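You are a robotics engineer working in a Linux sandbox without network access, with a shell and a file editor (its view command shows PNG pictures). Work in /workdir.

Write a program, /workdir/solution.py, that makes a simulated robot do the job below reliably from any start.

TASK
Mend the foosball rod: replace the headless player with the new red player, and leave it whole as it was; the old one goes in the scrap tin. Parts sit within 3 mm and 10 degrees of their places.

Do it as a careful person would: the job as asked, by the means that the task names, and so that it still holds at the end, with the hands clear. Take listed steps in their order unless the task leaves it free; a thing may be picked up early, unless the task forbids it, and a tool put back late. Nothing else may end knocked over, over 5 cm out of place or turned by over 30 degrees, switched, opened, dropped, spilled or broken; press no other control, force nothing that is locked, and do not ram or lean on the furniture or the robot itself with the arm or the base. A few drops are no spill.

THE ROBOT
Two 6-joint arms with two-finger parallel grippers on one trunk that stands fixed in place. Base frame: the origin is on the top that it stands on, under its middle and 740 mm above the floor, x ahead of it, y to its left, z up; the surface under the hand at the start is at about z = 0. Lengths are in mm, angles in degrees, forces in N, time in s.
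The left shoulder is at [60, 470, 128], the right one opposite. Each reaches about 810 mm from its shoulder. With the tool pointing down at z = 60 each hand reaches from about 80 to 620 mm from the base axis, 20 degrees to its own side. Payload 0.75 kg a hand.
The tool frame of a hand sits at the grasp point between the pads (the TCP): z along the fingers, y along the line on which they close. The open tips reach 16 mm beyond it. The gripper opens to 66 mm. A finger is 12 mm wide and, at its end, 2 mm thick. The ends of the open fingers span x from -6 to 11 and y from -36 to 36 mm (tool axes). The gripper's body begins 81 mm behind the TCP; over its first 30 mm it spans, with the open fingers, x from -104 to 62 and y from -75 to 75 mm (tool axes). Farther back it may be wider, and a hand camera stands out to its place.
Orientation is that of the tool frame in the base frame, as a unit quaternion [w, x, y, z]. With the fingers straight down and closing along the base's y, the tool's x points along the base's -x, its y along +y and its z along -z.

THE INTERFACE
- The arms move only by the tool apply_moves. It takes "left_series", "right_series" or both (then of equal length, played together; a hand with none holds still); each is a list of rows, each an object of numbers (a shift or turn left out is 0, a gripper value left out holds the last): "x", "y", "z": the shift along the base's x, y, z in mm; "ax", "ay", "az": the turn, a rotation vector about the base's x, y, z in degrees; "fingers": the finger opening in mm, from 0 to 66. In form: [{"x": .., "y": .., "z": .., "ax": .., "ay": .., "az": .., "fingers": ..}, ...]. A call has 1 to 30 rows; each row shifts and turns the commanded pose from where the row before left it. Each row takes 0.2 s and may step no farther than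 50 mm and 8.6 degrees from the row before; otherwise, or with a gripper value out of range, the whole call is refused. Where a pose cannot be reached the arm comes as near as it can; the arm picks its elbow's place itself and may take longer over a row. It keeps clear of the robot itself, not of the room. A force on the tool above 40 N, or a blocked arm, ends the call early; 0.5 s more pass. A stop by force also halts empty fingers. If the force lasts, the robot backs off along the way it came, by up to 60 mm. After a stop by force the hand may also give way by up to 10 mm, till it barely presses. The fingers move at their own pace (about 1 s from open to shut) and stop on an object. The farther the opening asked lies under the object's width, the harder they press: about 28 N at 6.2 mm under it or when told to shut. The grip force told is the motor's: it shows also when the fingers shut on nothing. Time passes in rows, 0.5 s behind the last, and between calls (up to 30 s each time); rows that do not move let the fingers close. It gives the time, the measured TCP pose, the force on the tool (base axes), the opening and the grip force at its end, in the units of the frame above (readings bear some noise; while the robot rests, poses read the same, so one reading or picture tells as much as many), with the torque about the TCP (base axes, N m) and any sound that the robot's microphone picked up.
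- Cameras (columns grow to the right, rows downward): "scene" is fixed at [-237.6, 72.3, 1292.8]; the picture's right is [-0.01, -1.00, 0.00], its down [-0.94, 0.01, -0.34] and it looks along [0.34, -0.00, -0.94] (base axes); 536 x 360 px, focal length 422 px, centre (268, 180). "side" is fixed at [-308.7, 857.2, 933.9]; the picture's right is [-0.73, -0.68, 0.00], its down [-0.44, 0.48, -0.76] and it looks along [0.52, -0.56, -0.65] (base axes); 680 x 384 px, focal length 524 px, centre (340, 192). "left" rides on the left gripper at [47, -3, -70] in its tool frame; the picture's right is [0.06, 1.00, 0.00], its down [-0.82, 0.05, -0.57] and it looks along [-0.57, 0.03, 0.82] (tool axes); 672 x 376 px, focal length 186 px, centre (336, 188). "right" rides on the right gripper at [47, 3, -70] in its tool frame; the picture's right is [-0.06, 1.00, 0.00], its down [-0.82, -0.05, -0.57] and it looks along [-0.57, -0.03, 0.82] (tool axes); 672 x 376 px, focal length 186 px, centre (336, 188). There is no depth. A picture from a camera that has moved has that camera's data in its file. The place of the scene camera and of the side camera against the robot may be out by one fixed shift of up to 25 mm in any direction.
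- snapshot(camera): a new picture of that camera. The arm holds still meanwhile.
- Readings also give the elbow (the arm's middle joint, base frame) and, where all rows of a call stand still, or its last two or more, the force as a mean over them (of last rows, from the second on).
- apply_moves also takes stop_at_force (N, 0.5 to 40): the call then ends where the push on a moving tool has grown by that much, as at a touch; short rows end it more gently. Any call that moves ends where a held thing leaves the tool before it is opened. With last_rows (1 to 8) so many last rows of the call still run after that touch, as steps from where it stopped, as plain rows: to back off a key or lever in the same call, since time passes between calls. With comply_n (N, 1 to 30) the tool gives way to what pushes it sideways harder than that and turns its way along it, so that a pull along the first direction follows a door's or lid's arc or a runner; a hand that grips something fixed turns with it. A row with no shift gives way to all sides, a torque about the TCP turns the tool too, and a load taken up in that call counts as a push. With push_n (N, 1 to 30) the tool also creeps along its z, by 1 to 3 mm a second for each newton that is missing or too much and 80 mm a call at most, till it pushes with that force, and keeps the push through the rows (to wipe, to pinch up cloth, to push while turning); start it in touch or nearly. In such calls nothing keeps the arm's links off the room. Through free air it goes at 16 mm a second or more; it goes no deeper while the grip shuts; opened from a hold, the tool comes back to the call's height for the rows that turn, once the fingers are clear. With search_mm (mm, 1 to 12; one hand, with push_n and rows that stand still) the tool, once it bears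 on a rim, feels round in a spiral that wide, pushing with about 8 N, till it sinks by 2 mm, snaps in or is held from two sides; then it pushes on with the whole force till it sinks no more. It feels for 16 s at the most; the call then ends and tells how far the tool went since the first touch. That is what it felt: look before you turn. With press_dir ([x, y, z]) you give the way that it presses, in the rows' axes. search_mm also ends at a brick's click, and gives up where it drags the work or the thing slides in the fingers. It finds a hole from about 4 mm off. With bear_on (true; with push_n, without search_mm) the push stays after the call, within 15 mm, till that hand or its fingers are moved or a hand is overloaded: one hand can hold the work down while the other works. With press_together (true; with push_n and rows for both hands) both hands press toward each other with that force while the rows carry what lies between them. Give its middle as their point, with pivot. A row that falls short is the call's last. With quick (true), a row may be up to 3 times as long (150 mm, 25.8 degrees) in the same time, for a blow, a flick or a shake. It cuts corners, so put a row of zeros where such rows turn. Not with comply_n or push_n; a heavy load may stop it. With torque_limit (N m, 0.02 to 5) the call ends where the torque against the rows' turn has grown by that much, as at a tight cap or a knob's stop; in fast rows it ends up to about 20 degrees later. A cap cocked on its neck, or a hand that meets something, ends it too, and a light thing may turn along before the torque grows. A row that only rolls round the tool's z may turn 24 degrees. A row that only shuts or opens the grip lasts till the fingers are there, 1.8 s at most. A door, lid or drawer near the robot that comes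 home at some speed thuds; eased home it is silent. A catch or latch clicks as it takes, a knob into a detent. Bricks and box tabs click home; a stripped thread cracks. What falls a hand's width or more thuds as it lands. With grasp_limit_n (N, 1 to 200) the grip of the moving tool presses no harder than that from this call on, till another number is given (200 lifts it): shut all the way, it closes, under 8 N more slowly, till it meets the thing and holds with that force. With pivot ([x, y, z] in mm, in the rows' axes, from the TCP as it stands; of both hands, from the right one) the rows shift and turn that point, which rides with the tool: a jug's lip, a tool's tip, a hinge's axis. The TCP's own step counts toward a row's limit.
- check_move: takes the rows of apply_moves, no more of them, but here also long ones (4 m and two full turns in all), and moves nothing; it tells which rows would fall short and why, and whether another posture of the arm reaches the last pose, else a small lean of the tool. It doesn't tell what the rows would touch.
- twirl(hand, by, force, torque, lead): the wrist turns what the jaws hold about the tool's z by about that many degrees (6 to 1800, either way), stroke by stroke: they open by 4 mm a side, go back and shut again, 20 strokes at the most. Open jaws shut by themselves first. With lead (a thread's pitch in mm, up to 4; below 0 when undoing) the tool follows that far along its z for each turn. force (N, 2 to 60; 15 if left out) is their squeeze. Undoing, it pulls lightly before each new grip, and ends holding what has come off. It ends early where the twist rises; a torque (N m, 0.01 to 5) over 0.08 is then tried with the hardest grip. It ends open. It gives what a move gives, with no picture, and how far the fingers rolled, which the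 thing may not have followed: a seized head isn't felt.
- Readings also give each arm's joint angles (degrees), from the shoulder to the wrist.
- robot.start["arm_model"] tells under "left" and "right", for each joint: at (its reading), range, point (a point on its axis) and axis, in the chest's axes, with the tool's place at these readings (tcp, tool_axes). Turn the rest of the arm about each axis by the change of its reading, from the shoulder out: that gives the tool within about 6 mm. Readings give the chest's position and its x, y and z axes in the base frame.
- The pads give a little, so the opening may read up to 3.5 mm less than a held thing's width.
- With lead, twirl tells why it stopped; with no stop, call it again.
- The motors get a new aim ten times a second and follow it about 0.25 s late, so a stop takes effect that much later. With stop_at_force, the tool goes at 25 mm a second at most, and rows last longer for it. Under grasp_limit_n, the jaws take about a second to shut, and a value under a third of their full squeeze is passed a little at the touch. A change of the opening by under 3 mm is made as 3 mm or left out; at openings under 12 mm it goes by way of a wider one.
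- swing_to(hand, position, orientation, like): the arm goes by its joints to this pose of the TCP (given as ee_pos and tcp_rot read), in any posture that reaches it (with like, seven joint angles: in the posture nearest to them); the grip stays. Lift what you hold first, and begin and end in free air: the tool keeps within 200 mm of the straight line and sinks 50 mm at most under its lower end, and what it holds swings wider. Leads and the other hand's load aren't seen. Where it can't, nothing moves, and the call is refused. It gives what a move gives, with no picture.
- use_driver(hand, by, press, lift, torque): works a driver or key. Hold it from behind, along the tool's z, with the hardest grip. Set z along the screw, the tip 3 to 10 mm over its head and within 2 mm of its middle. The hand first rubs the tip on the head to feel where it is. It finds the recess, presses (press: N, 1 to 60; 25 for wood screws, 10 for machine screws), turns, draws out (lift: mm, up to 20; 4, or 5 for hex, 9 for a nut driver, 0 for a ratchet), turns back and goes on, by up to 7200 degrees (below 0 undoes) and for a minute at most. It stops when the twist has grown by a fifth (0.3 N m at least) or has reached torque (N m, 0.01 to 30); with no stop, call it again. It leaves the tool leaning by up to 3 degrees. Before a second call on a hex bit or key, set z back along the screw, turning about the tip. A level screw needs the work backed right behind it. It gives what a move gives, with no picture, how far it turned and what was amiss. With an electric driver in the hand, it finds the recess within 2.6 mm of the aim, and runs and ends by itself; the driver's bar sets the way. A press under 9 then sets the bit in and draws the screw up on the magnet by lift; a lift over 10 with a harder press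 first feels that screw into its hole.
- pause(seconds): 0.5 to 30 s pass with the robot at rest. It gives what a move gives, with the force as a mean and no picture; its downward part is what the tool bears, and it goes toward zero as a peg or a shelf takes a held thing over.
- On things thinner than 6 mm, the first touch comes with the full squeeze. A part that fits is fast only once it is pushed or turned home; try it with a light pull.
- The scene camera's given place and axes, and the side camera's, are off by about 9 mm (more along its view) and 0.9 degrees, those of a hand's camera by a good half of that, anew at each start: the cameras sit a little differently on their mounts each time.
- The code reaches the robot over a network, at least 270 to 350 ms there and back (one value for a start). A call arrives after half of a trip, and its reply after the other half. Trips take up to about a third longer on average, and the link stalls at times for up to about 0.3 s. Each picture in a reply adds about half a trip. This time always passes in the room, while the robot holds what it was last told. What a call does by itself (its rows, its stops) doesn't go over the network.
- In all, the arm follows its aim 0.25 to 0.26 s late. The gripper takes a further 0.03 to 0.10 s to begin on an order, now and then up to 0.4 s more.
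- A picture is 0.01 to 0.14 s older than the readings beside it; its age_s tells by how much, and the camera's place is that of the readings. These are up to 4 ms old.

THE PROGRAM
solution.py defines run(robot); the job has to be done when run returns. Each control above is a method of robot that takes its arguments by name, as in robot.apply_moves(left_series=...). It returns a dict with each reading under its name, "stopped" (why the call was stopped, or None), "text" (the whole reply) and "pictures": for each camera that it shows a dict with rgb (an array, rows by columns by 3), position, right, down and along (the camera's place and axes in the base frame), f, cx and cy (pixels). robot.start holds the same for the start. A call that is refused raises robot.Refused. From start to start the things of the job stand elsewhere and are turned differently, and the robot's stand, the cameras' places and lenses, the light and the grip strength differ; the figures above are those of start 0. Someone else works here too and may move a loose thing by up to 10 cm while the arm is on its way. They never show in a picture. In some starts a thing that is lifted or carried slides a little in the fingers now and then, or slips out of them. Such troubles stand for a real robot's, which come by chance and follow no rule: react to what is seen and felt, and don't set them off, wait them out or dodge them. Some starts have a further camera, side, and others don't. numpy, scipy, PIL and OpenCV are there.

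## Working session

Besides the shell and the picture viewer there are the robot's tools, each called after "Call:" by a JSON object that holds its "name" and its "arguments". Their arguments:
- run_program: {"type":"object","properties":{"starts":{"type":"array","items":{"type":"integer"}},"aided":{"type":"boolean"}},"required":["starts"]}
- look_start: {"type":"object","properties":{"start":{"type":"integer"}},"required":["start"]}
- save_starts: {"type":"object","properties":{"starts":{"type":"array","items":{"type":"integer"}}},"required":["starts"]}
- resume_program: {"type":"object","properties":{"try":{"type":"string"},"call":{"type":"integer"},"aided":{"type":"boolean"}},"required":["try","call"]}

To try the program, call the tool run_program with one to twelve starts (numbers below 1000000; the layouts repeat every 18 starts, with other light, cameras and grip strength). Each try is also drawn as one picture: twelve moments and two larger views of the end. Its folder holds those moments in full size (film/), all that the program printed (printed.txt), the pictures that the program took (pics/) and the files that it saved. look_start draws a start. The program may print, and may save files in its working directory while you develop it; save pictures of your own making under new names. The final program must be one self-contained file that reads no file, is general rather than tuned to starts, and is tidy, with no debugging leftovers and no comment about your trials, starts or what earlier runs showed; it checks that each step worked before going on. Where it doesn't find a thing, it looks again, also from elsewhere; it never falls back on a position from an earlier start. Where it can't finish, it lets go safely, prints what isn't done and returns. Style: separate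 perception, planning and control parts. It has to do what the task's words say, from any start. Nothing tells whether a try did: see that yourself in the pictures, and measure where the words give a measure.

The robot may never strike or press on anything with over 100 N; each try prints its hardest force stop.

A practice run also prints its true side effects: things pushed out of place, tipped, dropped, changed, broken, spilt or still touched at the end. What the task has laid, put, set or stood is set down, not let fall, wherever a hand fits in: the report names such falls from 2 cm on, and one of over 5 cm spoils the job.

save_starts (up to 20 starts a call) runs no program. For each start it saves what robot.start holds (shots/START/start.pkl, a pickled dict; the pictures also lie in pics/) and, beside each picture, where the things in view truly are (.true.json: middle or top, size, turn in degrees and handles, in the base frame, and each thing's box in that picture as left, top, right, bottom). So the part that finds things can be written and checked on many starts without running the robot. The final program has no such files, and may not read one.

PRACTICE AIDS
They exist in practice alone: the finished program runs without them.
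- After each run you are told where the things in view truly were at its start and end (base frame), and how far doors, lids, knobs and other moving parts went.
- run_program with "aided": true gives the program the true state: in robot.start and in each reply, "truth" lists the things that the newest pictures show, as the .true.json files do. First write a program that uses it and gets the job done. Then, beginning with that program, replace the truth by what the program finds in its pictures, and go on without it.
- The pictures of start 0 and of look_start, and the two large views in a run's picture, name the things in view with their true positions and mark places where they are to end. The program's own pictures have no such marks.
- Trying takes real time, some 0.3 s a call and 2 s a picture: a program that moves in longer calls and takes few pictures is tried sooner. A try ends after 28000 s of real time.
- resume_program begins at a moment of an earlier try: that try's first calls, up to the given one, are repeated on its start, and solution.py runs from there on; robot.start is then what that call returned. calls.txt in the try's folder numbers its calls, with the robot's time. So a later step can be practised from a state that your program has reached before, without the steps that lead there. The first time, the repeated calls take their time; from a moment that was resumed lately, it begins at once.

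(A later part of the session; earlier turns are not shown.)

```bash
cd /workdir; ls; wc -l src/*.py; cat dev/build.sh; cat src/a_geom.py src/b_shapes.py
```

```text
dev
pics
runs
shots
show_truth.py
solution.py
src
src_old
src_v1
src_v2
src_v3
start0
  186 src/a_geom.py
  186 src/b_shapes.py
  445 src/c_vision.py
  262 src/d_world.py
  328 src/e_plan.py
  206 src/f_control.py
  390 src/g_job.py
 2003 total
#!/bin/bash
cd /workdir
cat src/[a-g]_*.py > /tmp/plain.py
if [ "$1" = plain ]; then cp /tmp/plain.py solution.py; else cat /tmp/plain.py dev/wrap.py > solution.py; fi
python3 -c "import ast;ast.parse(open('/workdir/solution.py').read())" && wc -l solution.py
"""Mend the foosball rod: swap the headless player for the new one.

Lengths are in mm and angles in degrees; poses are 4 x 4 matrices.
"""
import itertools
from contextlib import suppress
from functools import partial

import cv2
import numpy as np
from scipy.linalg import block_diag
from scipy.sparse.csgraph import dijkstra
from scipy.spatial import ConvexHull
from scipy.spatial.transform import Rotation


class Setback(Exception):
    """A step has not worked, and may be tried again."""


class NoWay(Setback):
    """The arm cannot get to a pose, and has not moved."""


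class Trouble(Exception):
    """The job cannot be finished."""


RANDOM = np.random.default_rng(0)


# ======================================================================
# Geometry
# ======================================================================

UP = np.array([0.0, 0.0, 1.0])


def pose(p=(0, 0, 0), R=None):
    T = np.eye(4)
    T[:3, 3] = p
    if R is not None:
        T[:3, :3] = R
    return T


def inv(T):
    return pose(-T[:3, :3].T @ T[:3, 3], T[:3, :3].T)


def apply(T, points):
    return np.asarray(points, float) @ T[:3, :3].T + T[:3, 3]


def rot(vector):
    return Rotation.from_rotvec(np.array(vector, float), degrees=True).as_matrix()


def rotvec(R):
    return Rotation.from_matrix(R).as_rotvec(degrees=True)


def spin(angle):
    return rot([0, 0, angle])


def turn_between(a, b):
    """The shortest turn, as a rotation vector, from one direction to another."""
    axis = np.cross(a, b)
    angle = np.degrees(np.arctan2(norm(axis), np.dot(a, b)))
    return angle * (axis / norm(axis) if norm(axis) > 1e-9 else np.array([1.0, 0.0, 0.0]))


def wrap(angle):
    return (angle + 180.0) % 360.0 - 180.0


def heading(vector):
    return float(np.degrees(np.arctan2(vector[1], vector[0])))


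def norm(vector):
    return float(np.linalg.norm(vector))


def shifted(T, shift):
    return pose(T[:3, 3] + shift, T[:3, :3])


def raised(T, height):
    return shifted(T, height * UP)


def backed(T, height):
    """The tool's pose after it has drawn back along its fingers, till it is so much higher."""
    return shifted(T, T[:3, 2] * height / T[2, 2])


def at_height(T, z):
    return raised(T, z - T[2, 3])


def apart(a, b):
    """The distance between two points, seen from above."""
    return norm(a[:2] - b[:2])


def step_between(A, B):
    """The shift and the turn, in the outer axes, that take pose A to pose B."""
    return np.r_[B[:3, 3] - A[:3, 3], rotvec(B[:3, :3] @ A[:3, :3].T)]


def stepped(T, step):
    return pose(T[:3, 3] + step[:3], rot(step[3:]) @ T[:3, :3])


def motion_about(frame, step):
    """The motion that shifts and turns frame by a step in its own axes."""
    return frame @ pose(step[:3], rot(step[3:])) @ inv(frame)


def cross_matrix(v):
    return np.array([[0, -v[2], v[1]], [v[2], 0, -v[0]], [-v[1], v[0], 0]])


def tool_axes(yaw, lean=0.0, roll=0.0):
    """Fingers down, the camera looking towards yaw; the tips lean that way, and roll to its left."""
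    return spin(yaw) @ rot([roll, -lean, 0]) @ np.diag([-1.0, 1.0, -1.0])


class Kinematics:
    """The six working joints of one arm, in the base frame."""

    JOINTS = [0, 1, 3, 4, 5, 6]

    def __init__(self, model, chest):
        self.zero = np.array(model["at"])[self.JOINTS]
        self.limits = np.array(model["range"])[self.JOINTS]
        self.points = apply(chest, np.array(model["point"])[self.JOINTS])
        axes = np.array(model["axis"])[self.JOINTS] @ chest[:3, :3].T
        self.axes = axes / np.linalg.norm(axes, axis=1, keepdims=True)
        tool = Rotation.from_matrix(np.array(model["tool_axes"]).T).as_matrix()
        self.tool = chest @ pose(model["tcp"], tool)
        self.shoulder, elbow, wrist = self.points[[1, 2, 4]]
        self.wrist = apply(inv(self.tool), wrist)
        self.reach = 0.98 * (norm(elbow - self.shoulder) + norm(wrist - elbow))

    def chain(self, q):
        """The tool's pose, its Jacobian (per degree) and a point of each joint."""
        turns = Rotation.from_rotvec(self.axes * (q - self.zero)[:, None], degrees=True)
        T, axes, points = np.eye(4), [], []
        for axis, point, R in zip(self.axes, self.points, turns.as_matrix()):
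            axes.append(T[:3, :3] @ axis)
            points.append(apply(T, point))
            T = T @ pose(point - R @ point, R)
        T = T @ self.tool
        axes, points = np.array(axes), np.array(points)
        return T, np.vstack([np.radians(np.cross(axes, T[:3, 3] - points)).T, axes.T]), points

    def forward(self, q):
        return self.chain(q)[0]

    def inverse(self, T, seed):
        """The joint angles near seed that give pose T, or None."""
        q = np.array(seed, float)
        for _ in range(40):
            now, J, _ = self.chain(q)
            miss = step_between(now, T)
            if np.abs(miss).max() < 0.002:
                return q
            change = np.linalg.solve(J.T @ J + 1e-5 * np.eye(6), J.T @ miss)
            q += change * min(1.0, 20.0 / np.abs(change).max())
        return None

    def solve(self, T):
        """The joint angles for pose T with the elbow up, well within their ranges, or None."""
        out = apply(T, self.wrist) - self.shoulder
        if norm(out) > self.reach:
            return None
        roll = wrap(heading(T[:3, 1]) - 90 - heading(out))
        q = self.inverse(T, [heading(out) * self.axes[0, 2], 0, 80, 0, 90, roll * self.axes[5, 2]])
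        return q if q is not None and self.margin(q) > 6 and q[4] > 8 else None

    def margin(self, q):
        """How far the nearest joint is from the end of its range."""
        return float(np.minimum(q - self.limits[:, 0], self.limits[:, 1] - q).min())


# ======================================================================
# Shapes
# ======================================================================

COLOURS = {"wood": (175, 135, 85), "red": (165, 46, 36), "white": (205, 195, 175), "black": (42, 38, 35),
           "yellow": (195, 160, 32), "blue": (50, 85, 120), "steel": (190, 185, 180), "grey": (62, 60, 58),
           "skin": (200, 145, 100), "handle": (130, 90, 45), "mirror": (125, 120, 112), "tin": (140, 135, 125),
           "ivory": (205, 195, 175), "hollow": (75, 67, 55)}


class Solid:
    """A convex piece of one colour. A rough one only hides what lies behind it."""

    def __init__(self, points, colour, rough=False, planes=None):
        self.points, self.colour, self.rough = np.asarray(points, float), colour, rough
        if planes is None:
            planes = np.unique(ConvexHull(self.points).equations.round(5), axis=0)
        self.planes = planes
        self.middle = self.points.mean(axis=0)
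        self.radius = np.linalg.norm(self.points - self.middle, axis=1).max()

    def moved(self, T):
        normals = self.planes[:, :3] @ T[:3, :3].T
        planes = np.c_[normals, self.planes[:, 3] - normals @ T[:3, 3]]
        return Solid(apply(T, self.points), self.colour, self.rough, planes)

    def skin(self, spacing):
        """Points on and just under the surface."""
        low, high = self.points.min(axis=0), self.points.max(axis=0)
        grid = lattice(*(np.linspace(a, b, int((b - a) / spacing) + 2) for a, b in zip(low, high)))
        outside = (grid @ self.planes[:, :3].T + self.planes[:, 3]).max(axis=1)
        return grid[(outside < 1.5) & (outside > -spacing / 2)]


def lattice(*axes):
    return np.stack(np.meshgrid(*axes, indexing="ij"), axis=-1).reshape(-1, len(axes)).astype(float)


def placed(solids, T):
    return [solid.moved(T) for solid in solids]


def skin(solids, spacing=8.0):
    return np.vstack([solid.skin(spacing) for solid in solids])


def block(low, high, colour, rounding=0.0, rough=False):
    low, high = np.array(low, float), np.array(high, float)
    signs = lattice((-1, 1), (-1, 1), (-1, 1))
    ways = (signs[1:] + 1) / 2
    ways /= np.linalg.norm(ways, axis=1, keepdims=True)
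    corner = (high - low) / 2 - rounding + rounding * ways
    return Solid(np.unique(((low + high) / 2 + signs[:, None] * corner).reshape(-1, 3), axis=0), colour, rough)


def turned(profile, colour, at=(0, 0, 0), sides=24, rough=False):
    """A solid of revolution about z, from (radius, z) pairs."""
    a = np.arange(sides) * 2 * np.pi / sides
    rings = [np.c_[r * np.cos(a), r * np.sin(a), np.full(sides, z)] for r, z in profile]
    return Solid(np.vstack(rings) + at, colour, rough)


def dome(middle, radius, start, colour):
    """The part of a ball that lies beyond latitude start, its pole towards x."""
    angles = np.radians(np.linspace(start, 90, 7))
    ball = turned(zip(radius * np.cos(angles), radius * np.sin(angles)), colour, sides=16)
    return ball.moved(pose(middle, rot([0, 90, 0])))


TIP = 16.0  # how far the fingers reach beyond the tool's point
PINCH = 12.0  # where along them they bear on a part
WEDGE = np.array([(4.95, 0, TIP), (4.95, 1.5, TIP), (-4.95, 0, TIP), (-4.95, 1.5, TIP), (13.2, 19.6, -25),
                  (-26.8, 6.06, -45), (14, 6.06, -45), (-8, 19.6, -25), (0, 30, -45)])
KNUCKLE = np.array([(11, 14, -10), (14, 50, -22), (22, 50, -40), (22, 6, -35), (-26, 5.5, -42), (-17, 50, -30),
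                    (-10, 14, -10), (-35, 7, -70), (-25, 60, -70), (25, 60, -60), (25, 7, -60)])
FINGERS = {side: [Solid(WEDGE * [1, side, 1], "black"), Solid(KNUCKLE * [1, side, 1], "black", rough=True)]
           for side in (-1, 1)}


def fingers_at(gap):
    return [solid.moved(pose([0, side * gap / 2, 0])) for side in (-1, 1) for solid in FINGERS[side]]


HEAD = np.array([22.8, 0, 14])


def figure(head):
    """A player: its bore is the z axis, its underside z = 0, its head towards x."""
    solids = [block((-14, -9.3, 0), (10.8, 9.3, 28), "red", 1),
              block((-28, -7.4, 4), (-12, 7.4, 24), "white", 2.5),
              block((-49, -4.85, 8.55), (-26, 4.85, 19.45), "red", 2),
              block((-57, -6.75, 0.2), (-47.3, 6.75, 27.8), "black", 1.5)]
    if head:
        solids += [dome(HEAD, 9.1, -90, "skin"), dome(HEAD, 9.4, 19.7, "black")]
    return solids


def barrel(radius, height, chamfer, colour):
    profile = [(radius - chamfer, 0), (radius, chamfer), (radius, height - chamfer), (radius - chamfer, height)]
    return turned(profile, colour)


def discs(radius, heights, colour, proud=0.1, rough=False):
    """Round patches on the ends of a part, such as the mouths of its bore."""
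    return [turned([(radius, z - proud), (radius, z + proud)], colour, rough=rough) for z in heights]


class Kind:
    """One sort of part. The first solid is its body, with the bore along z.

    pinch is the height on it at which it is gripped, and topples are the
    turns that take it from upright to the other ways in which it can lie.
    """

    def __init__(self, solids, pinch, topples, soft=False):
        self.solids, self.pinch, self.soft, self.colour = solids, pinch, soft, solids[0].colour
        length, self.width, self.height = np.ptp(solids[0].points, axis=0)
        self.round, self.reversible = length < self.width + 1, len(topples) == 1
        self.skin = skin(solids)
        self.corners = np.vstack([solid.points for solid in solids])
        self.box = np.array([self.corners.min(axis=0), self.corners.max(axis=0)])
        self.middle = np.array([0, 0, self.height / 2])
        self.rests = [rot(turn) for turn in [(0, 0, 0), *topples]]

    def pinched(self, gap):
        """Its solids between fingers that close along y to this gap."""
        if not self.soft:
            return self.solids
        scale = [1, min(1.0, (gap + 0.6) / self.width), 1]
        return [Solid(solid.points * scale, solid.colour, solid.rough) for solid in self.solids]

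    def resting(self, spot, R):
        """Its pose when it is turned by R and touches the level of spot, its middle over that."""
        T = pose(spot - R @ self.middle, R)
        return raised(T, spot[2] - apply(T, self.corners)[:, 2].min())

    def ups(self, R, near):
        """With its axes at R, the directions that point up in the ways that it can rest; upright comes first."""
        bore = R[:, 2]
        side = near - (near @ bore) * bore
        return [bore, *([side / max(norm(side), 1e-9)] if self.round else [R[:, 1], -R[:, 1]]), -bore]

    def settled(self, spot, R):
        """The pose in which it comes to rest on spot when it is let go with its axes at R."""
        up = max(self.ups(R, UP), key=lambda direction: direction[2])
        return self.resting(spot, rot(turn_between(up, UP)) @ R)


PLAYER = Kind(figure(True), 17.0, [(90, 0, 0)])
HEADLESS = Kind(figure(False), 16.0, [(90, 0, 0)])
SPACER = Kind([barrel(9, 26, 0.6, "ivory"), *discs(8.3, (0, 26), "white", 0.05), *discs(6.0, (0, 26), "hollow")],
              12.0, [(0, 90, 0)])
BUFFER = Kind([barrel(12.5, 14, 2.1, "black"), *discs(6.2, (0, 14), "black", rough=True)], 8.5, [(0, 90, 0)], soft=True)
CAP = Kind([turned([(10.35, 0), (10.35, 18.6), (7.6, 22)], "yellow"), *discs(5.7, [0], "black")],
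           10.0, [(0, 90, 0), (0, 180, 0)])

# The rod's axis is z, the table is z = 0 and the players' heads point towards x.
ROD_TOP = 240.5
PLATE = np.array([59.6, 44.5, 7.35])
VICE = [block(PLATE * [-1, -1, 0], PLATE, "grey"),
        *(turned([(6.1, 0), (3.7, 2)], "steel", (x, y, 7.35), 12) for x in (-47.2, 47.2) for y in (-32, 32)),
        *(block((x - 9.3, -21.7, 7.35), (x + 9.3, 21.7, 39.6), "blue", 2) for x in (-20.3, 20.3)),
        turned([(14, 7), (14, 55), (10, 62)], "handle", rough=True),
        block((-4, -4, 62), (4, 4, ROD_TOP), "mirror", rough=True)]
STACK = [("lower buffer", BUFFER, 62.0), ("lowest player", PLAYER, 76.0), ("lower spacer", SPACER, 104.0),
         ("headless player", HEADLESS, 130.0), ("upper spacer", SPACER, 158.0), ("top player", PLAYER, 184.0),
         ("upper buffer", BUFFER, 212.0), ("end cap", CAP, 227.0)]
VICE_SKIN = skin(VICE)
WHOLE_ROD = VICE + [solid for _, kind, seat in STACK for solid in placed(kind.solids, pose(seat * UP))]

TIN = np.array([75.0, 55.0, 28.0])  # its upper corner
TIN_FLOOR = 4.0
TIN_CORNER = TIN[:2] - 6 + [(6, 0), (4.2, 4.2), (0, 6)]
TIN_OUTLINE = (lattice((-1, 1), (-1, 1))[:, None] * TIN_CORNER).reshape(-1, 2)
TIN_OUTSIDE = [Solid([(x, y, z) for x, y in TIN_OUTLINE for z in (TIN[2] - 0.2, TIN[2])], "tin"),
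               Solid([(x, y, z) for x, y in TIN_OUTLINE for z in (0, TIN[2] - 0.3)], "mirror", rough=True)]
TIN_SHEETS = [block(low, high, "tin", rough=True).moved(pose(R=spin(yaw))) for yaw in (0, 180) for low, high in (
    ((72, -55, 0), TIN), ((-75, 52, 0), TIN), ((0, -55, 0), (75, 55, TIN_FLOOR - 1)))]
TIN_RIM = lattice(np.linspace(-75, 75, 19), np.linspace(-55, 55, 15), (12, 28))
TIN_RIM = TIN_RIM[(np.abs(TIN_RIM[:, :2]) == TIN[:2]).any(axis=1)]

# The robot's mast and the bases of its arms, with a margin.
TRUNK = [turned([(radius, 0), (radius, height)], "tin", (x, y, 0), 12, rough=True) for x, y, radius, height in (
    (0, 0, 62, 100), (0, 0, 35, 400), (60, 470, 105, 22), (60, 470, 62, 150), (60, -470, 105, 22), (60, -470, 62, 150))]
```

```bash
cd /workdir; cat src/c_vision.py
```

```text
# ======================================================================
# Perception
# ======================================================================

class View:
    """A picture, with its colours balanced on the table, and the pose of its camera."""

    # For each label: its darkest and brightest shade, and how closely it keeps its hue.
    LABELS = {"wood": (0.42, 1.6, 1.5), "red": (0.33, 1.6, 1), "white": (0.45, 1.7, 1),
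              "black": (0.1, 1.9, 1), "yellow": (0.4, 1.5, 1), "blue": (0.45, 2.0, 1)}
    # For the other colours: how well each label passes for them.
    PASSES_FOR = {"steel": {"white": 1}, "grey": {"black": 1}, "skin": {"wood": 1},
                  "tin": {"white": 1, "black": 1, "blue": 1}, "hollow": {"black": 1, "white": 0.6},
                  "ivory": {"white": 1, "black": 0.6, "wood": 0.5}}

    def __init__(self, picture):
        axes = np.c_[picture["right"], picture["down"], picture["along"]]
        self.pose = pose(picture["position"], Rotation.from_matrix(axes).as_matrix())
        self.focal = picture["f"]
        self.centre = np.array([picture["cx"] - 0.5, picture["cy"] - 0.5])
        self.image = cv2.GaussianBlur(picture["rgb"].astype(np.float32), (0, 0), 0.6)
        self.size = np.array(self.image.shape[1::-1])
        self.labels, self.masks = None, {}
        self.reading = self.hand = self.fingers = self.anchored = None  # for a hand's camera
        self.balance()

    def balance(self):
        pixels = lattice(np.arange(4, self.size[0], 8), np.arange(4, self.size[1], 8))
        spots, colours = self.on_plane(pixels, 0), self.image[tuple(pixels.astype(int).T[::-1])]
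        table = ((np.abs(spots[:, :2] - [250, 0]) < [300, 550]).all(axis=1)
                 & (colours[:, 0] > 1.2 * colours[:, 2]) & (colours[:, 1] > 60))
        if table.sum() > 30:
            self.image *= COLOURS["wood"] / np.median(colours[table], axis=0)

    def label(self):
        """Gives each pixel its nearest colour. White in the shade is only paler than the wood round it."""
        misses, names = [], list(self.LABELS)
        for name, (darkest, brightest, strictness) in self.LABELS.items():
            rgb = np.float32(COLOURS[name])
            shade = np.clip(self.image @ rgb / (rgb @ rgb), darkest, brightest)
            misses.append(strictness * np.linalg.norm(self.image - shade[..., None] * rgb, axis=-1))
        labels = np.argmin(misses, axis=0)
        red, _, blue = np.moveaxis(self.image, -1, 0)
        tint, wood = (red - blue) / (red + blue + 10), np.float32(labels == names.index("wood"))
        usual = cv2.GaussianBlur(tint * wood, (0, 0), 14) / (cv2.GaussianBlur(wood, (0, 0), 14) + 1e-3)
        pale = (wood > 0) & (tint < 0.78 * usual) | (labels == names.index("white"))
        thick = cv2.morphologyEx(np.uint8(pale | (wood == 0)), cv2.MORPH_OPEN, np.ones((3, 3), np.uint8))
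        return np.where(pale & (thick > 0), names.index("white"), labels)

    def likeness(self, colour):
        return np.float32([self.PASSES_FOR.get(colour, {colour: 1}).get(name, 0) for name in self.LABELS])

    def mask(self, colour):
        """How well each pixel passes for a colour, from 0 to 1."""
        if self.labels is None:
            self.labels = self.label()
        if colour not in self.masks:
            self.masks[colour] = self.likeness(colour)[self.labels]
        return self.masks[colour]

    def inward(self, points):
        return (np.asarray(points, float) - self.pose[:3, 3]) @ self.pose[:3, :3]

    def project(self, points):
        P = self.inward(points)
        return P[..., :2] / np.maximum(P[..., 2:], 1.0) * self.focal + self.centre

    def rays(self, pixels):
        return np.c_[(pixels - self.centre) / self.focal, np.ones(len(pixels))] @ self.pose[:3, :3].T

    def on_plane(self, pixels, z):
        """Where the rays of these pixels meet the level z."""
        rays, eye = self.rays(np.atleast_2d(pixels)), self.pose[:3, 3]
        return eye + rays * (abs(z - eye[2]) / np.maximum(-rays[:, 2], 1e-3))[:, None]

    def inside(self, pixels, border=3):
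        return ((pixels > border) & (pixels < self.size - 1 - border)).all(axis=-1)

    def cast(self, solids, pixels):
        """For each pixel, which solid it shows (-1 for none) and how deep."""
        rays, eye = self.rays(pixels), self.pose[:3, 3]
        units = rays / np.linalg.norm(rays, axis=1, keepdims=True)
        depth, who = np.full(len(rays), np.inf), np.full(len(rays), -1)
        for k, solid in enumerate(solids):
            to = solid.middle - eye
            near = np.flatnonzero(to @ to - (units @ to) ** 2 < solid.radius ** 2)
            if not len(near):
                continue
            rate = rays[near] @ solid.planes[:, :3].T
            rate[rate == 0] = 1e-12
            t = -(solid.planes[:, :3] @ eye + solid.planes[:, 3]) / rate
            enter = np.where(rate < 0, t, 0).max(axis=1)
            hit = (enter < np.where(rate > 0, t, np.inf).min(axis=1)) & (enter < depth[near]) & (enter > 0)
            depth[near[hit]], who[near[hit]] = enter[hit], k
        return who, depth

    def shows(self, points, solids):
        """Which of the points are in the picture and not hidden by the solids."""
        pixels, depth = self.project(points), self.inward(points)[:, 2]
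        return self.inside(pixels) & (depth > 10) & (self.cast(solids, pixels)[1] > depth)

    def blobs(self, colour, z, least, most, others=()):
        """The places, at height z, of patches of a colour between these areas, largest first."""
        mask = np.uint8(self.mask(colour) > 0.5)
        if others:
            pixels = np.c_[columns, rows]
            who, depth = self.cast(others, pixels)
            alike = np.array([self.likeness(colour) for colour in [*(solid.colour for solid in others), "wood"]]) > 0.5
            known = alike[who, self.labels[rows, columns]] | (depth < self.inward(self.on_plane(pixels, z))[:, 2])
            mask[rows[known], columns[known]] = 0
            mask = cv2.morphologyEx(mask, cv2.MORPH_OPEN, np.ones((2, 2), np.uint8))
        _, _, stats, middles = cv2.connectedComponentsWithStats(mask)
        if len(stats) < 2:
            return np.zeros((0, 3))
        spots, counts = self.on_plane(middles[1:], z), stats[1:, cv2.CC_STAT_AREA]
        depth, distance = self.inward(spots)[:, 2], np.linalg.norm(spots - self.pose[:3, 3], axis=1)
        areas = counts * depth ** 3 / distance / self.focal ** 2
        fits = (counts > 3) & (areas > least) & (areas < most) & (np.abs(spots[:, :2] - [275, 0]) < [425, 750]).all(1)
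        return spots[fits][np.argsort(-areas[fits])]


def sample(image, pixels, border=cv2.BORDER_REPLICATE):
    pixels = np.clip(pixels, -9999, 9999).astype(np.float32)
    return cv2.remap(image, pixels[..., 0], pixels[..., 1], cv2.INTER_LINEAR, borderMode=border)


class Sketch:
    """The coloured points that a body shows to a camera, and a ring of table round it."""

    def __init__(self, view, solids, others=()):
        self.view, self.groups, self.shown = view, [], 0.0
        corners = np.vstack([solid.points for solid in solids])
        if view.inward(corners)[:, 2].min() < 10:
            return
        low, high = view.project(corners).min(axis=0), view.project(corners).max(axis=0)
        pitch = max(np.sqrt(np.prod(high - low)) / 30, 0.7)
        axes = [np.arange(a - 5 * pitch, b + 5 * pitch, pitch) for a, b in zip(low, high)]
        pixels = lattice(*axes)
        who, depth = view.cast(solids, pixels)
        body = who >= 0
        cover = view.cast(others, pixels)[1]
        seen = body & view.inside(pixels, 0) & (cover > depth)
        if seen.sum() < 6:
            return
        self.shown = seen.sum() / body.sum()

        away = cv2.distanceTransform(np.uint8(~body).reshape(len(axes[0]), -1), cv2.DIST_L2, 3).ravel()
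        ring = (away > 1.2) & (away < 4.6) & view.inside(pixels, 0) & np.isinf(cover)
        points = view.pose[:3, 3] + view.rays(pixels) * np.where(body, depth, depth[seen].mean())[:, None]
        colours = np.array(["" if solid.rough else solid.colour for solid in solids])[who]
        for colour in sorted(set(colours[seen]) - {""}):
            self.groups.append((colour, points[seen & (colours == colour)]))
        self.weights = np.sqrt([len(group) for _, group in self.groups])
        self.weights /= self.weights.sum()
        self.ring = points[ring]

    def agreement(self, motions):
        """How well body and ring match the picture after each of these motions."""
        def share(colour, points):
            moved = points @ motions[:, :3, :3].transpose(0, 2, 1) + motions[:, None, :3, 3]
            return sample(self.view.mask(colour), self.view.project(moved), cv2.BORDER_CONSTANT).mean(axis=1)

        if not self.groups:
            return np.zeros((2, len(motions)))
        body = self.weights @ [share(*group) for group in self.groups]
        return np.array([body, share("wood", self.ring) if len(self.ring) > 5 else body])

    def scores(self, motions):
        body, ring = self.agreement(motions)
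        return body * (0.4 + 0.6 * ring)

    def score(self):
        return float(self.scores(np.eye(4)[None])[0])

    def slide(self, frame, spread, rounds=6):
        """The motion, within about spread along and about frame's axes, that scores best."""
        mean, width, count = np.zeros(6), np.array(spread, float), 120
        for _ in range(rounds):
            steps = mean + width * RANDOM.standard_normal((count, 6))
            moves = np.tile(np.eye(4), (count, 1, 1))
            moves[:, :3, :3], moves[:, :3, 3] = rot(steps[:, 3:]), steps[:, :3]
            scores = self.scores(frame @ moves @ inv(frame)) - 0.004 * ((steps / spread) ** 2).sum(axis=1)
            best = steps[np.argsort(-scores)[:12]]
            mean, width = best.mean(axis=0), 0.25 * width + 0.8 * best.std(axis=0)
        return motion_about(frame, mean)


class Outline:
    """Points on the visible outlines of some solids, and the change of colour across them."""

    def __init__(self, view, solids, others=(), spacing=2.0):
        rims = [(np.zeros(0, int), np.zeros((0, 3)), np.zeros((0, 2)))]
        for k, solid in enumerate(solids):
            if not solid.rough and view.inward(solid.points)[:, 2].min() > 10:
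                points, normals = self.rim(view, solid, spacing)
                rims.append((np.full(len(points), k), points, normals))
        who, points, normals = (np.concatenate(column) for column in zip(*rims))
        pixels = view.project(points)
        seen = view.inside(pixels)
        who, points, normals, pixels = who[seen], points[seen], normals[seen], pixels[seen]

        scene = [*solids, *others]
        hits, depths = view.cast(scene, np.vstack([pixels + d * normals for d in (-1.5, -0.1, 1.5)]))
        (within, at, beyond), depth = hits.reshape(3, -1), depths.reshape(3, -1)[2]
        names = np.array([solid.colour for solid in scene] + ["wood"])
        colours = np.array([COLOURS[name] for name in names], float)
        change, contrast = self.telling_apart(colours[who], colours[beyond])
        seen = ((within == who) & (at == who) & (depth > view.inward(points)[:, 2] - 1)
                & (contrast > 35) & (names[beyond] != "mirror"))
        self.points, self.normals, self.pixels = points[seen], normals[seen], pixels[seen]
        self.change, self.contrast = change[seen], contrast[seen]

    @staticmethod
    def telling_apart(inner, outer):
        """The way through colour space from inner to outer: by hue, which shadows keep, unless one is dark."""
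        a, b = (np.linalg.norm(rgb, axis=1, keepdims=True) for rgb in (inner, outer))
        change = np.where(np.minimum(a, b) < 120, outer - inner, outer / b - inner / a)
        change /= np.linalg.norm(change, axis=1, keepdims=True) + 1e-9
        return change, (change * (outer - inner)).sum(axis=1)

    @staticmethod
    def rim(view, solid, spacing):
        pixels, depth = view.project(solid.points), view.inward(solid.points)[:, 2]
        i = cv2.convexHull(pixels.astype(np.float32), returnPoints=False)[:, 0]
        j = np.roll(i, -1)
        sides = pixels[j] - pixels[i]
        lengths = np.linalg.norm(sides, axis=1) + 1e-9
        ends = np.r_[0, np.cumsum(lengths)]
        marks = np.arange(spacing / 2, ends[-1], spacing)
        side = np.searchsorted(ends, marks) - 1
        i, j, part = i[side], j[side], (marks - ends[side]) / lengths[side]
        part = (part * depth[i] / (part * depth[i] + (1 - part) * depth[j]))[:, None]
        normals = np.c_[sides[side, 1], -sides[side, 0]] / lengths[side, None]
        return solid.points[i] * (1 - part) + solid.points[j] * part, normals

    def find_edges(self, view, reach):
        """How far out along its normal each point's edge lies, and how clear it is."""
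        t = np.arange(-reach - 1, reach + 1.01, 0.5)
        strips = sample(view.image, self.pixels[:, None] + t[:, None] * self.normals[:, None])
        profile = np.einsum("ntc,nc->nt", strips, self.change)
        slope, t = profile[:, 2:] - profile[:, :-2], t[1:-1]
        best = (slope * np.exp(-0.5 * (t / (1.2 * reach)) ** 2))[:, 1:-1].argmax(axis=1) + 1
        a, b, c = (slope[np.arange(len(best)), best + d] for d in (-1, 0, 1))
        offset = t[best] + 0.5 * np.clip(0.5 * (a - c) / np.minimum(a - 2 * b + c, -1e-6), -1, 1)
        return offset, np.clip(b / (0.12 * self.contrast), 0, 1) ** 2 * (b > 0.04 * self.contrast)


class Fit:
    """Finds the motion that lays the outlines of some solids on the edges in a picture.

    slack says by how much they may be off, along and about the axes of frame;
    quality is the share of their outline that ends on edges.
    """

    def __init__(self, view, solids, frame, slack, others=(), reaches=(6, 4, 3, 2, 2)):
        self.motion, self.quality, self.count = np.eye(4), 0.0, 0
        self.information = np.zeros((6, 6))
        prior, now = np.diag(1.0 / np.square(np.array(slack, float))), frame
        for reach in reaches:
            outline = Outline(view, placed(solids, self.motion), others)
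            self.count = len(outline.points)
            if self.count < 8:
                self.quality = 0.0
                return
            offset, clear = outline.find_edges(view, reach)
            normals, local = outline.normals, apply(inv(now), outline.points)
            goal = (outline.pixels * normals).sum(axis=1) + offset
            for narrowing in range(2, 6):
                points = apply(now, local)
                P = view.inward(points)
                miss = goal - (view.project(points) * normals).sum(axis=1)
                pull = np.c_[normals, -(normals * P[:, :2]).sum(axis=1) / P[:, 2]] * view.focal / P[:, 2:]
                pull = pull @ view.pose[:3, :3].T @ now[:3, :3]
                J = np.c_[pull, np.radians(np.cross(local, pull))]
                weight = clear / (1 + (miss * narrowing / reach) ** 2) / max(1.0, reach / 3) ** 2
                self.information = J.T @ (J * weight[:, None])
                so_far = step_between(np.eye(4), inv(frame) @ now)
                change = np.linalg.solve(self.information + prior, J.T @ (weight * miss) - prior @ so_far)
                now = now @ pose(change[:3], rot(change[3:]))
            self.motion = now @ inv(frame)
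            self.quality = float((clear * (np.abs(miss) < 1.0)).mean())


class Sighting:
    """A body's pose in one picture, found from a guess: by colours if that is rough, then by edges."""

    def __init__(self, view, solids, guess, frame, slack, others=(), spread=None):
        if spread is not None:
            motion = Sketch(view, placed(solids, guess), others).slide(frame, spread)
            guess, frame = motion @ guess, motion @ frame
        fit = Fit(view, placed(solids, guess), frame, slack, others)
        self.pose, self.quality = fit.motion @ guess, fit.quality
        sketch = Sketch(view, placed(solids, self.pose), others)
        self.score, self.shown = sketch.score(), sketch.shown
        self.body = sketch.agreement(np.eye(4)[None])[0, 0]
        self.merit = (self.score + 0.5 * self.quality) / 1.5 if self.shown > 0.45 else 0.0


def best_of(sightings, least):
    best = max(sightings, key=lambda sighting: sighting.merit, default=None)
    return best if best is not None and best.merit > least else None


def likeliest(view, solids, poses, others=()):
    return max(poses, key=lambda T: Sketch(view, placed(solids, T), others).score())


def spot_stand(view, solids, yaws=range(0, 360, 45), others=()):
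    """The vice with the rod, anywhere in a picture whose camera's pose is only roughly known."""
    caps, jaws = view.blobs("yellow", ROD_TOP, 120, 1200, others), view.blobs("blue", 30, 80, 4000, others)
    sightings = []
    for spot in [*caps[:3], *jaws[:3]]:
        poses = []
        for yaw in yaws:
            T = pose(spot * [1, 1, 0], spin(yaw))
            poses.append(Sketch(view, placed(solids, T), others).slide(raised(T, spot[2]), (12, 12, 6, 3, 3, 15), 4) @ T)
        T = likeliest(view, solids, poses, others)
        sightings.append(Sighting(view, solids, T, raised(T, 150), (10, 10, 10, 3, 3, 5), others, (4, 4, 5, 2, 2, 5)))
    return best_of(sightings, 0.45)


def follow_tin(view, T, others):
    """The scrap tin at about pose T."""
    return Sighting(view, TIN_OUTSIDE, T, T, (8, 8, 1, 0.1, 0.1, 4), others, (15, 15, 1, 0.1, 0.1, 8))


def spot_tin(view, others):
    """The scrap tin, anywhere in a picture that shows most of it."""
    sightings = []
    for spot in view.blobs("white", 15, 3000, 22000, others)[:4]:
        turns = [pose(spot * [1, 1, 0], spin(yaw)) for yaw in range(0, 180, 20)]
        sightings.append(follow_tin(view, likeliest(view, TIN_OUTSIDE, turns, others), others))
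    return best_of([seen for seen in sightings if seen.shown > 0.6], 0.8)


def spot_lying(view, kind, T, others, rough):
    """A part that lies loose at about pose T, flat on its ground or propped on something."""
    yaw = 0.01 if kind.round and abs(T[2, 2]) > 0.7 else 8
    tilt = 0.01 if kind.round or np.abs(T[2, 1:3]).max() > 0.998 else 4
    frame = pose(apply(T, kind.middle), spin(heading(T[:3, 0])))
    slack, spread = (5, 5, 1, tilt / 2, tilt, yaw), (4, 4, 1, tilt / 2, tilt, yaw)
    return Sighting(view, kind.solids, T, frame, slack, others, spread if rough else None)


def spot_parts(view, kind, others, ground):
    """All parts of a kind that lie loose, in whatever way. ground(spot) is the point under a spot."""
    def sighting(spot, rest):
        yaws = [0] if kind.round and abs(rest[2, 2]) > 0.7 else range(0, 360, 20)
        poses = [kind.resting(ground(spot), spin(yaw) @ rest) for yaw in yaws]
        return spot_lying(view, kind, likeliest(view, kind.solids, poses, others), others, True)

    found, area = [], kind.width * kind.height
    for spot in view.blobs(kind.colour, kind.height / 2, 0.2 * area, 4 * area, others)[:8]:
        sightings = [sighting(spot, rest) for rest in kind.rests]
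        sightings[0].merit += 0.02
        flat = max(seen.merit for seen in sightings)
        if not kind.round and 0.4 < flat < 0.85:
            propped = [sighting(spot, rot([0, tilt, 0]) @ rest) for rest in kind.rests for tilt in (22, -22)]
            sightings += [seen for seen in propped if seen.merit > max(flat, 0.6) + 0.06]
        found.append(best_of([seen for seen in sightings if seen.quality > 0.4], 0.6))
    return [seen for seen in found if seen]


def fit_mount(view, told, gap):
    """The hand camera's true pose on the hand, from how it sees the fingers, and how well that fits."""
    view.pose, best = told, None
    for shift in ([0, 0, 0], [6, 0, 0], [-6, 0, 0], [0, 0, 7], [0, 0, -7], [0, 6, 0], [0, -6, 0]):
        fit = Fit(view, placed(fingers_at(gap), pose(shift)), np.eye(4), (15, 15, 15, 0.05, 0.05, 0.05),
                  reaches=(25, 20, 14, 10, 6, 4, 3, 2))
        if best is None or fit.quality > best[1]:
            best = inv(fit.motion @ pose(shift)) @ told, fit.quality
        if best[1] > 0.75:
            break
    return best


class Calibration:
    """Learns where the fingers truly are, against the vice, for a reading of the arm.

    A Gaussian process: offsets of the joints, of the tool and of the vice's
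    assumed place, and a remainder that changes slowly with the pose.
    """

    SPREAD = np.array([0.5, 0.5, 0.5, 2.5, 2.5, 2.5, 4, 3, 3, 1, 1, 1, 30, 30, 1, 0.2, 0.2, 10])
    REMAINDER = np.array([1.0, 1.0, 1.0, 0.25, 0.25, 0.25])
    NOISE = np.array([0.15, 0.15, 0.2, 0.05, 0.05, 0.05])

    def __init__(self, kin):
        self.kin, self.vice, self.sights = kin, np.zeros(3), []
        self.basis = self.places = self.weights = None

    def restart(self, vice):
        self.vice, self.sights = vice, []

    def features(self, read, q):
        tool, world = np.kron(np.eye(2), read[:3, :3]), np.eye(6)
        world[:3, 3:] = -np.radians(cross_matrix(read[:3, 3] - self.vice))
        place = np.r_[read[:3, 3] / 120.0, read[:3, :3].ravel() / 1.2]
        return np.hstack([self.kin.chain(q)[1], tool, world]) * self.SPREAD, place

    def covariance(self, basis, places):
        near = np.exp(-0.5 * ((places[:, None] - self.places) ** 2).sum(axis=2))
        return basis @ self.basis.T + np.kron(near, np.diag(self.REMAINDER ** 2))

    def learn(self, read, q, true, information):
        noise = np.linalg.inv(information + 1e-4 * np.eye(6)) + np.diag(self.NOISE ** 2)
        self.sights = self.sights[:10] + self.sights[10:][-50:] + [(read, q, true, noise)]
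        self.update()

    def update(self):
        bases, places = zip(*(self.features(read, q) for read, q, _, _ in self.sights))
        self.basis, self.places = np.vstack(bases), np.array(places)
        K = self.covariance(self.basis, self.places) + block_diag(*(sight[3] for sight in self.sights))
        self.weights = np.linalg.solve(K, np.concatenate([step_between(s[0], s[2]) for s in self.sights]))

    def recentre(self):
        """Moves the frame onto the robot's own, and returns that motion."""
        x, y, _, _, _, yaw = (self.SPREAD * (self.basis.T @ self.weights))[-6:]
        motion = inv(motion_about(pose(self.vice), np.array([x, y, 0, 0, 0, yaw])))
        self.vice = apply(motion, self.vice)
        self.sights = [(read, q, motion @ true, noise) for read, q, true, noise in self.sights]
        self.update()
        return motion

    def error(self, read, q):
        if not self.sights:
            return np.zeros(6)
        basis, place = self.features(read, q)
        return self.covariance(basis, place[None]) @ self.weights

    def true(self, read, q):
        return stepped(read, self.error(read, q))

    def reading(self, true, q):
        """The pose and joint angles, near q, that are read when the hand is at pose true."""
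        read = true
        for _ in range(3):
            q = self.kin.inverse(read, q)
            if q is None:
                raise NoWay("a pose is out of the arm's reach")
            read = stepped(true, -self.error(read, q))
        return read, q
```

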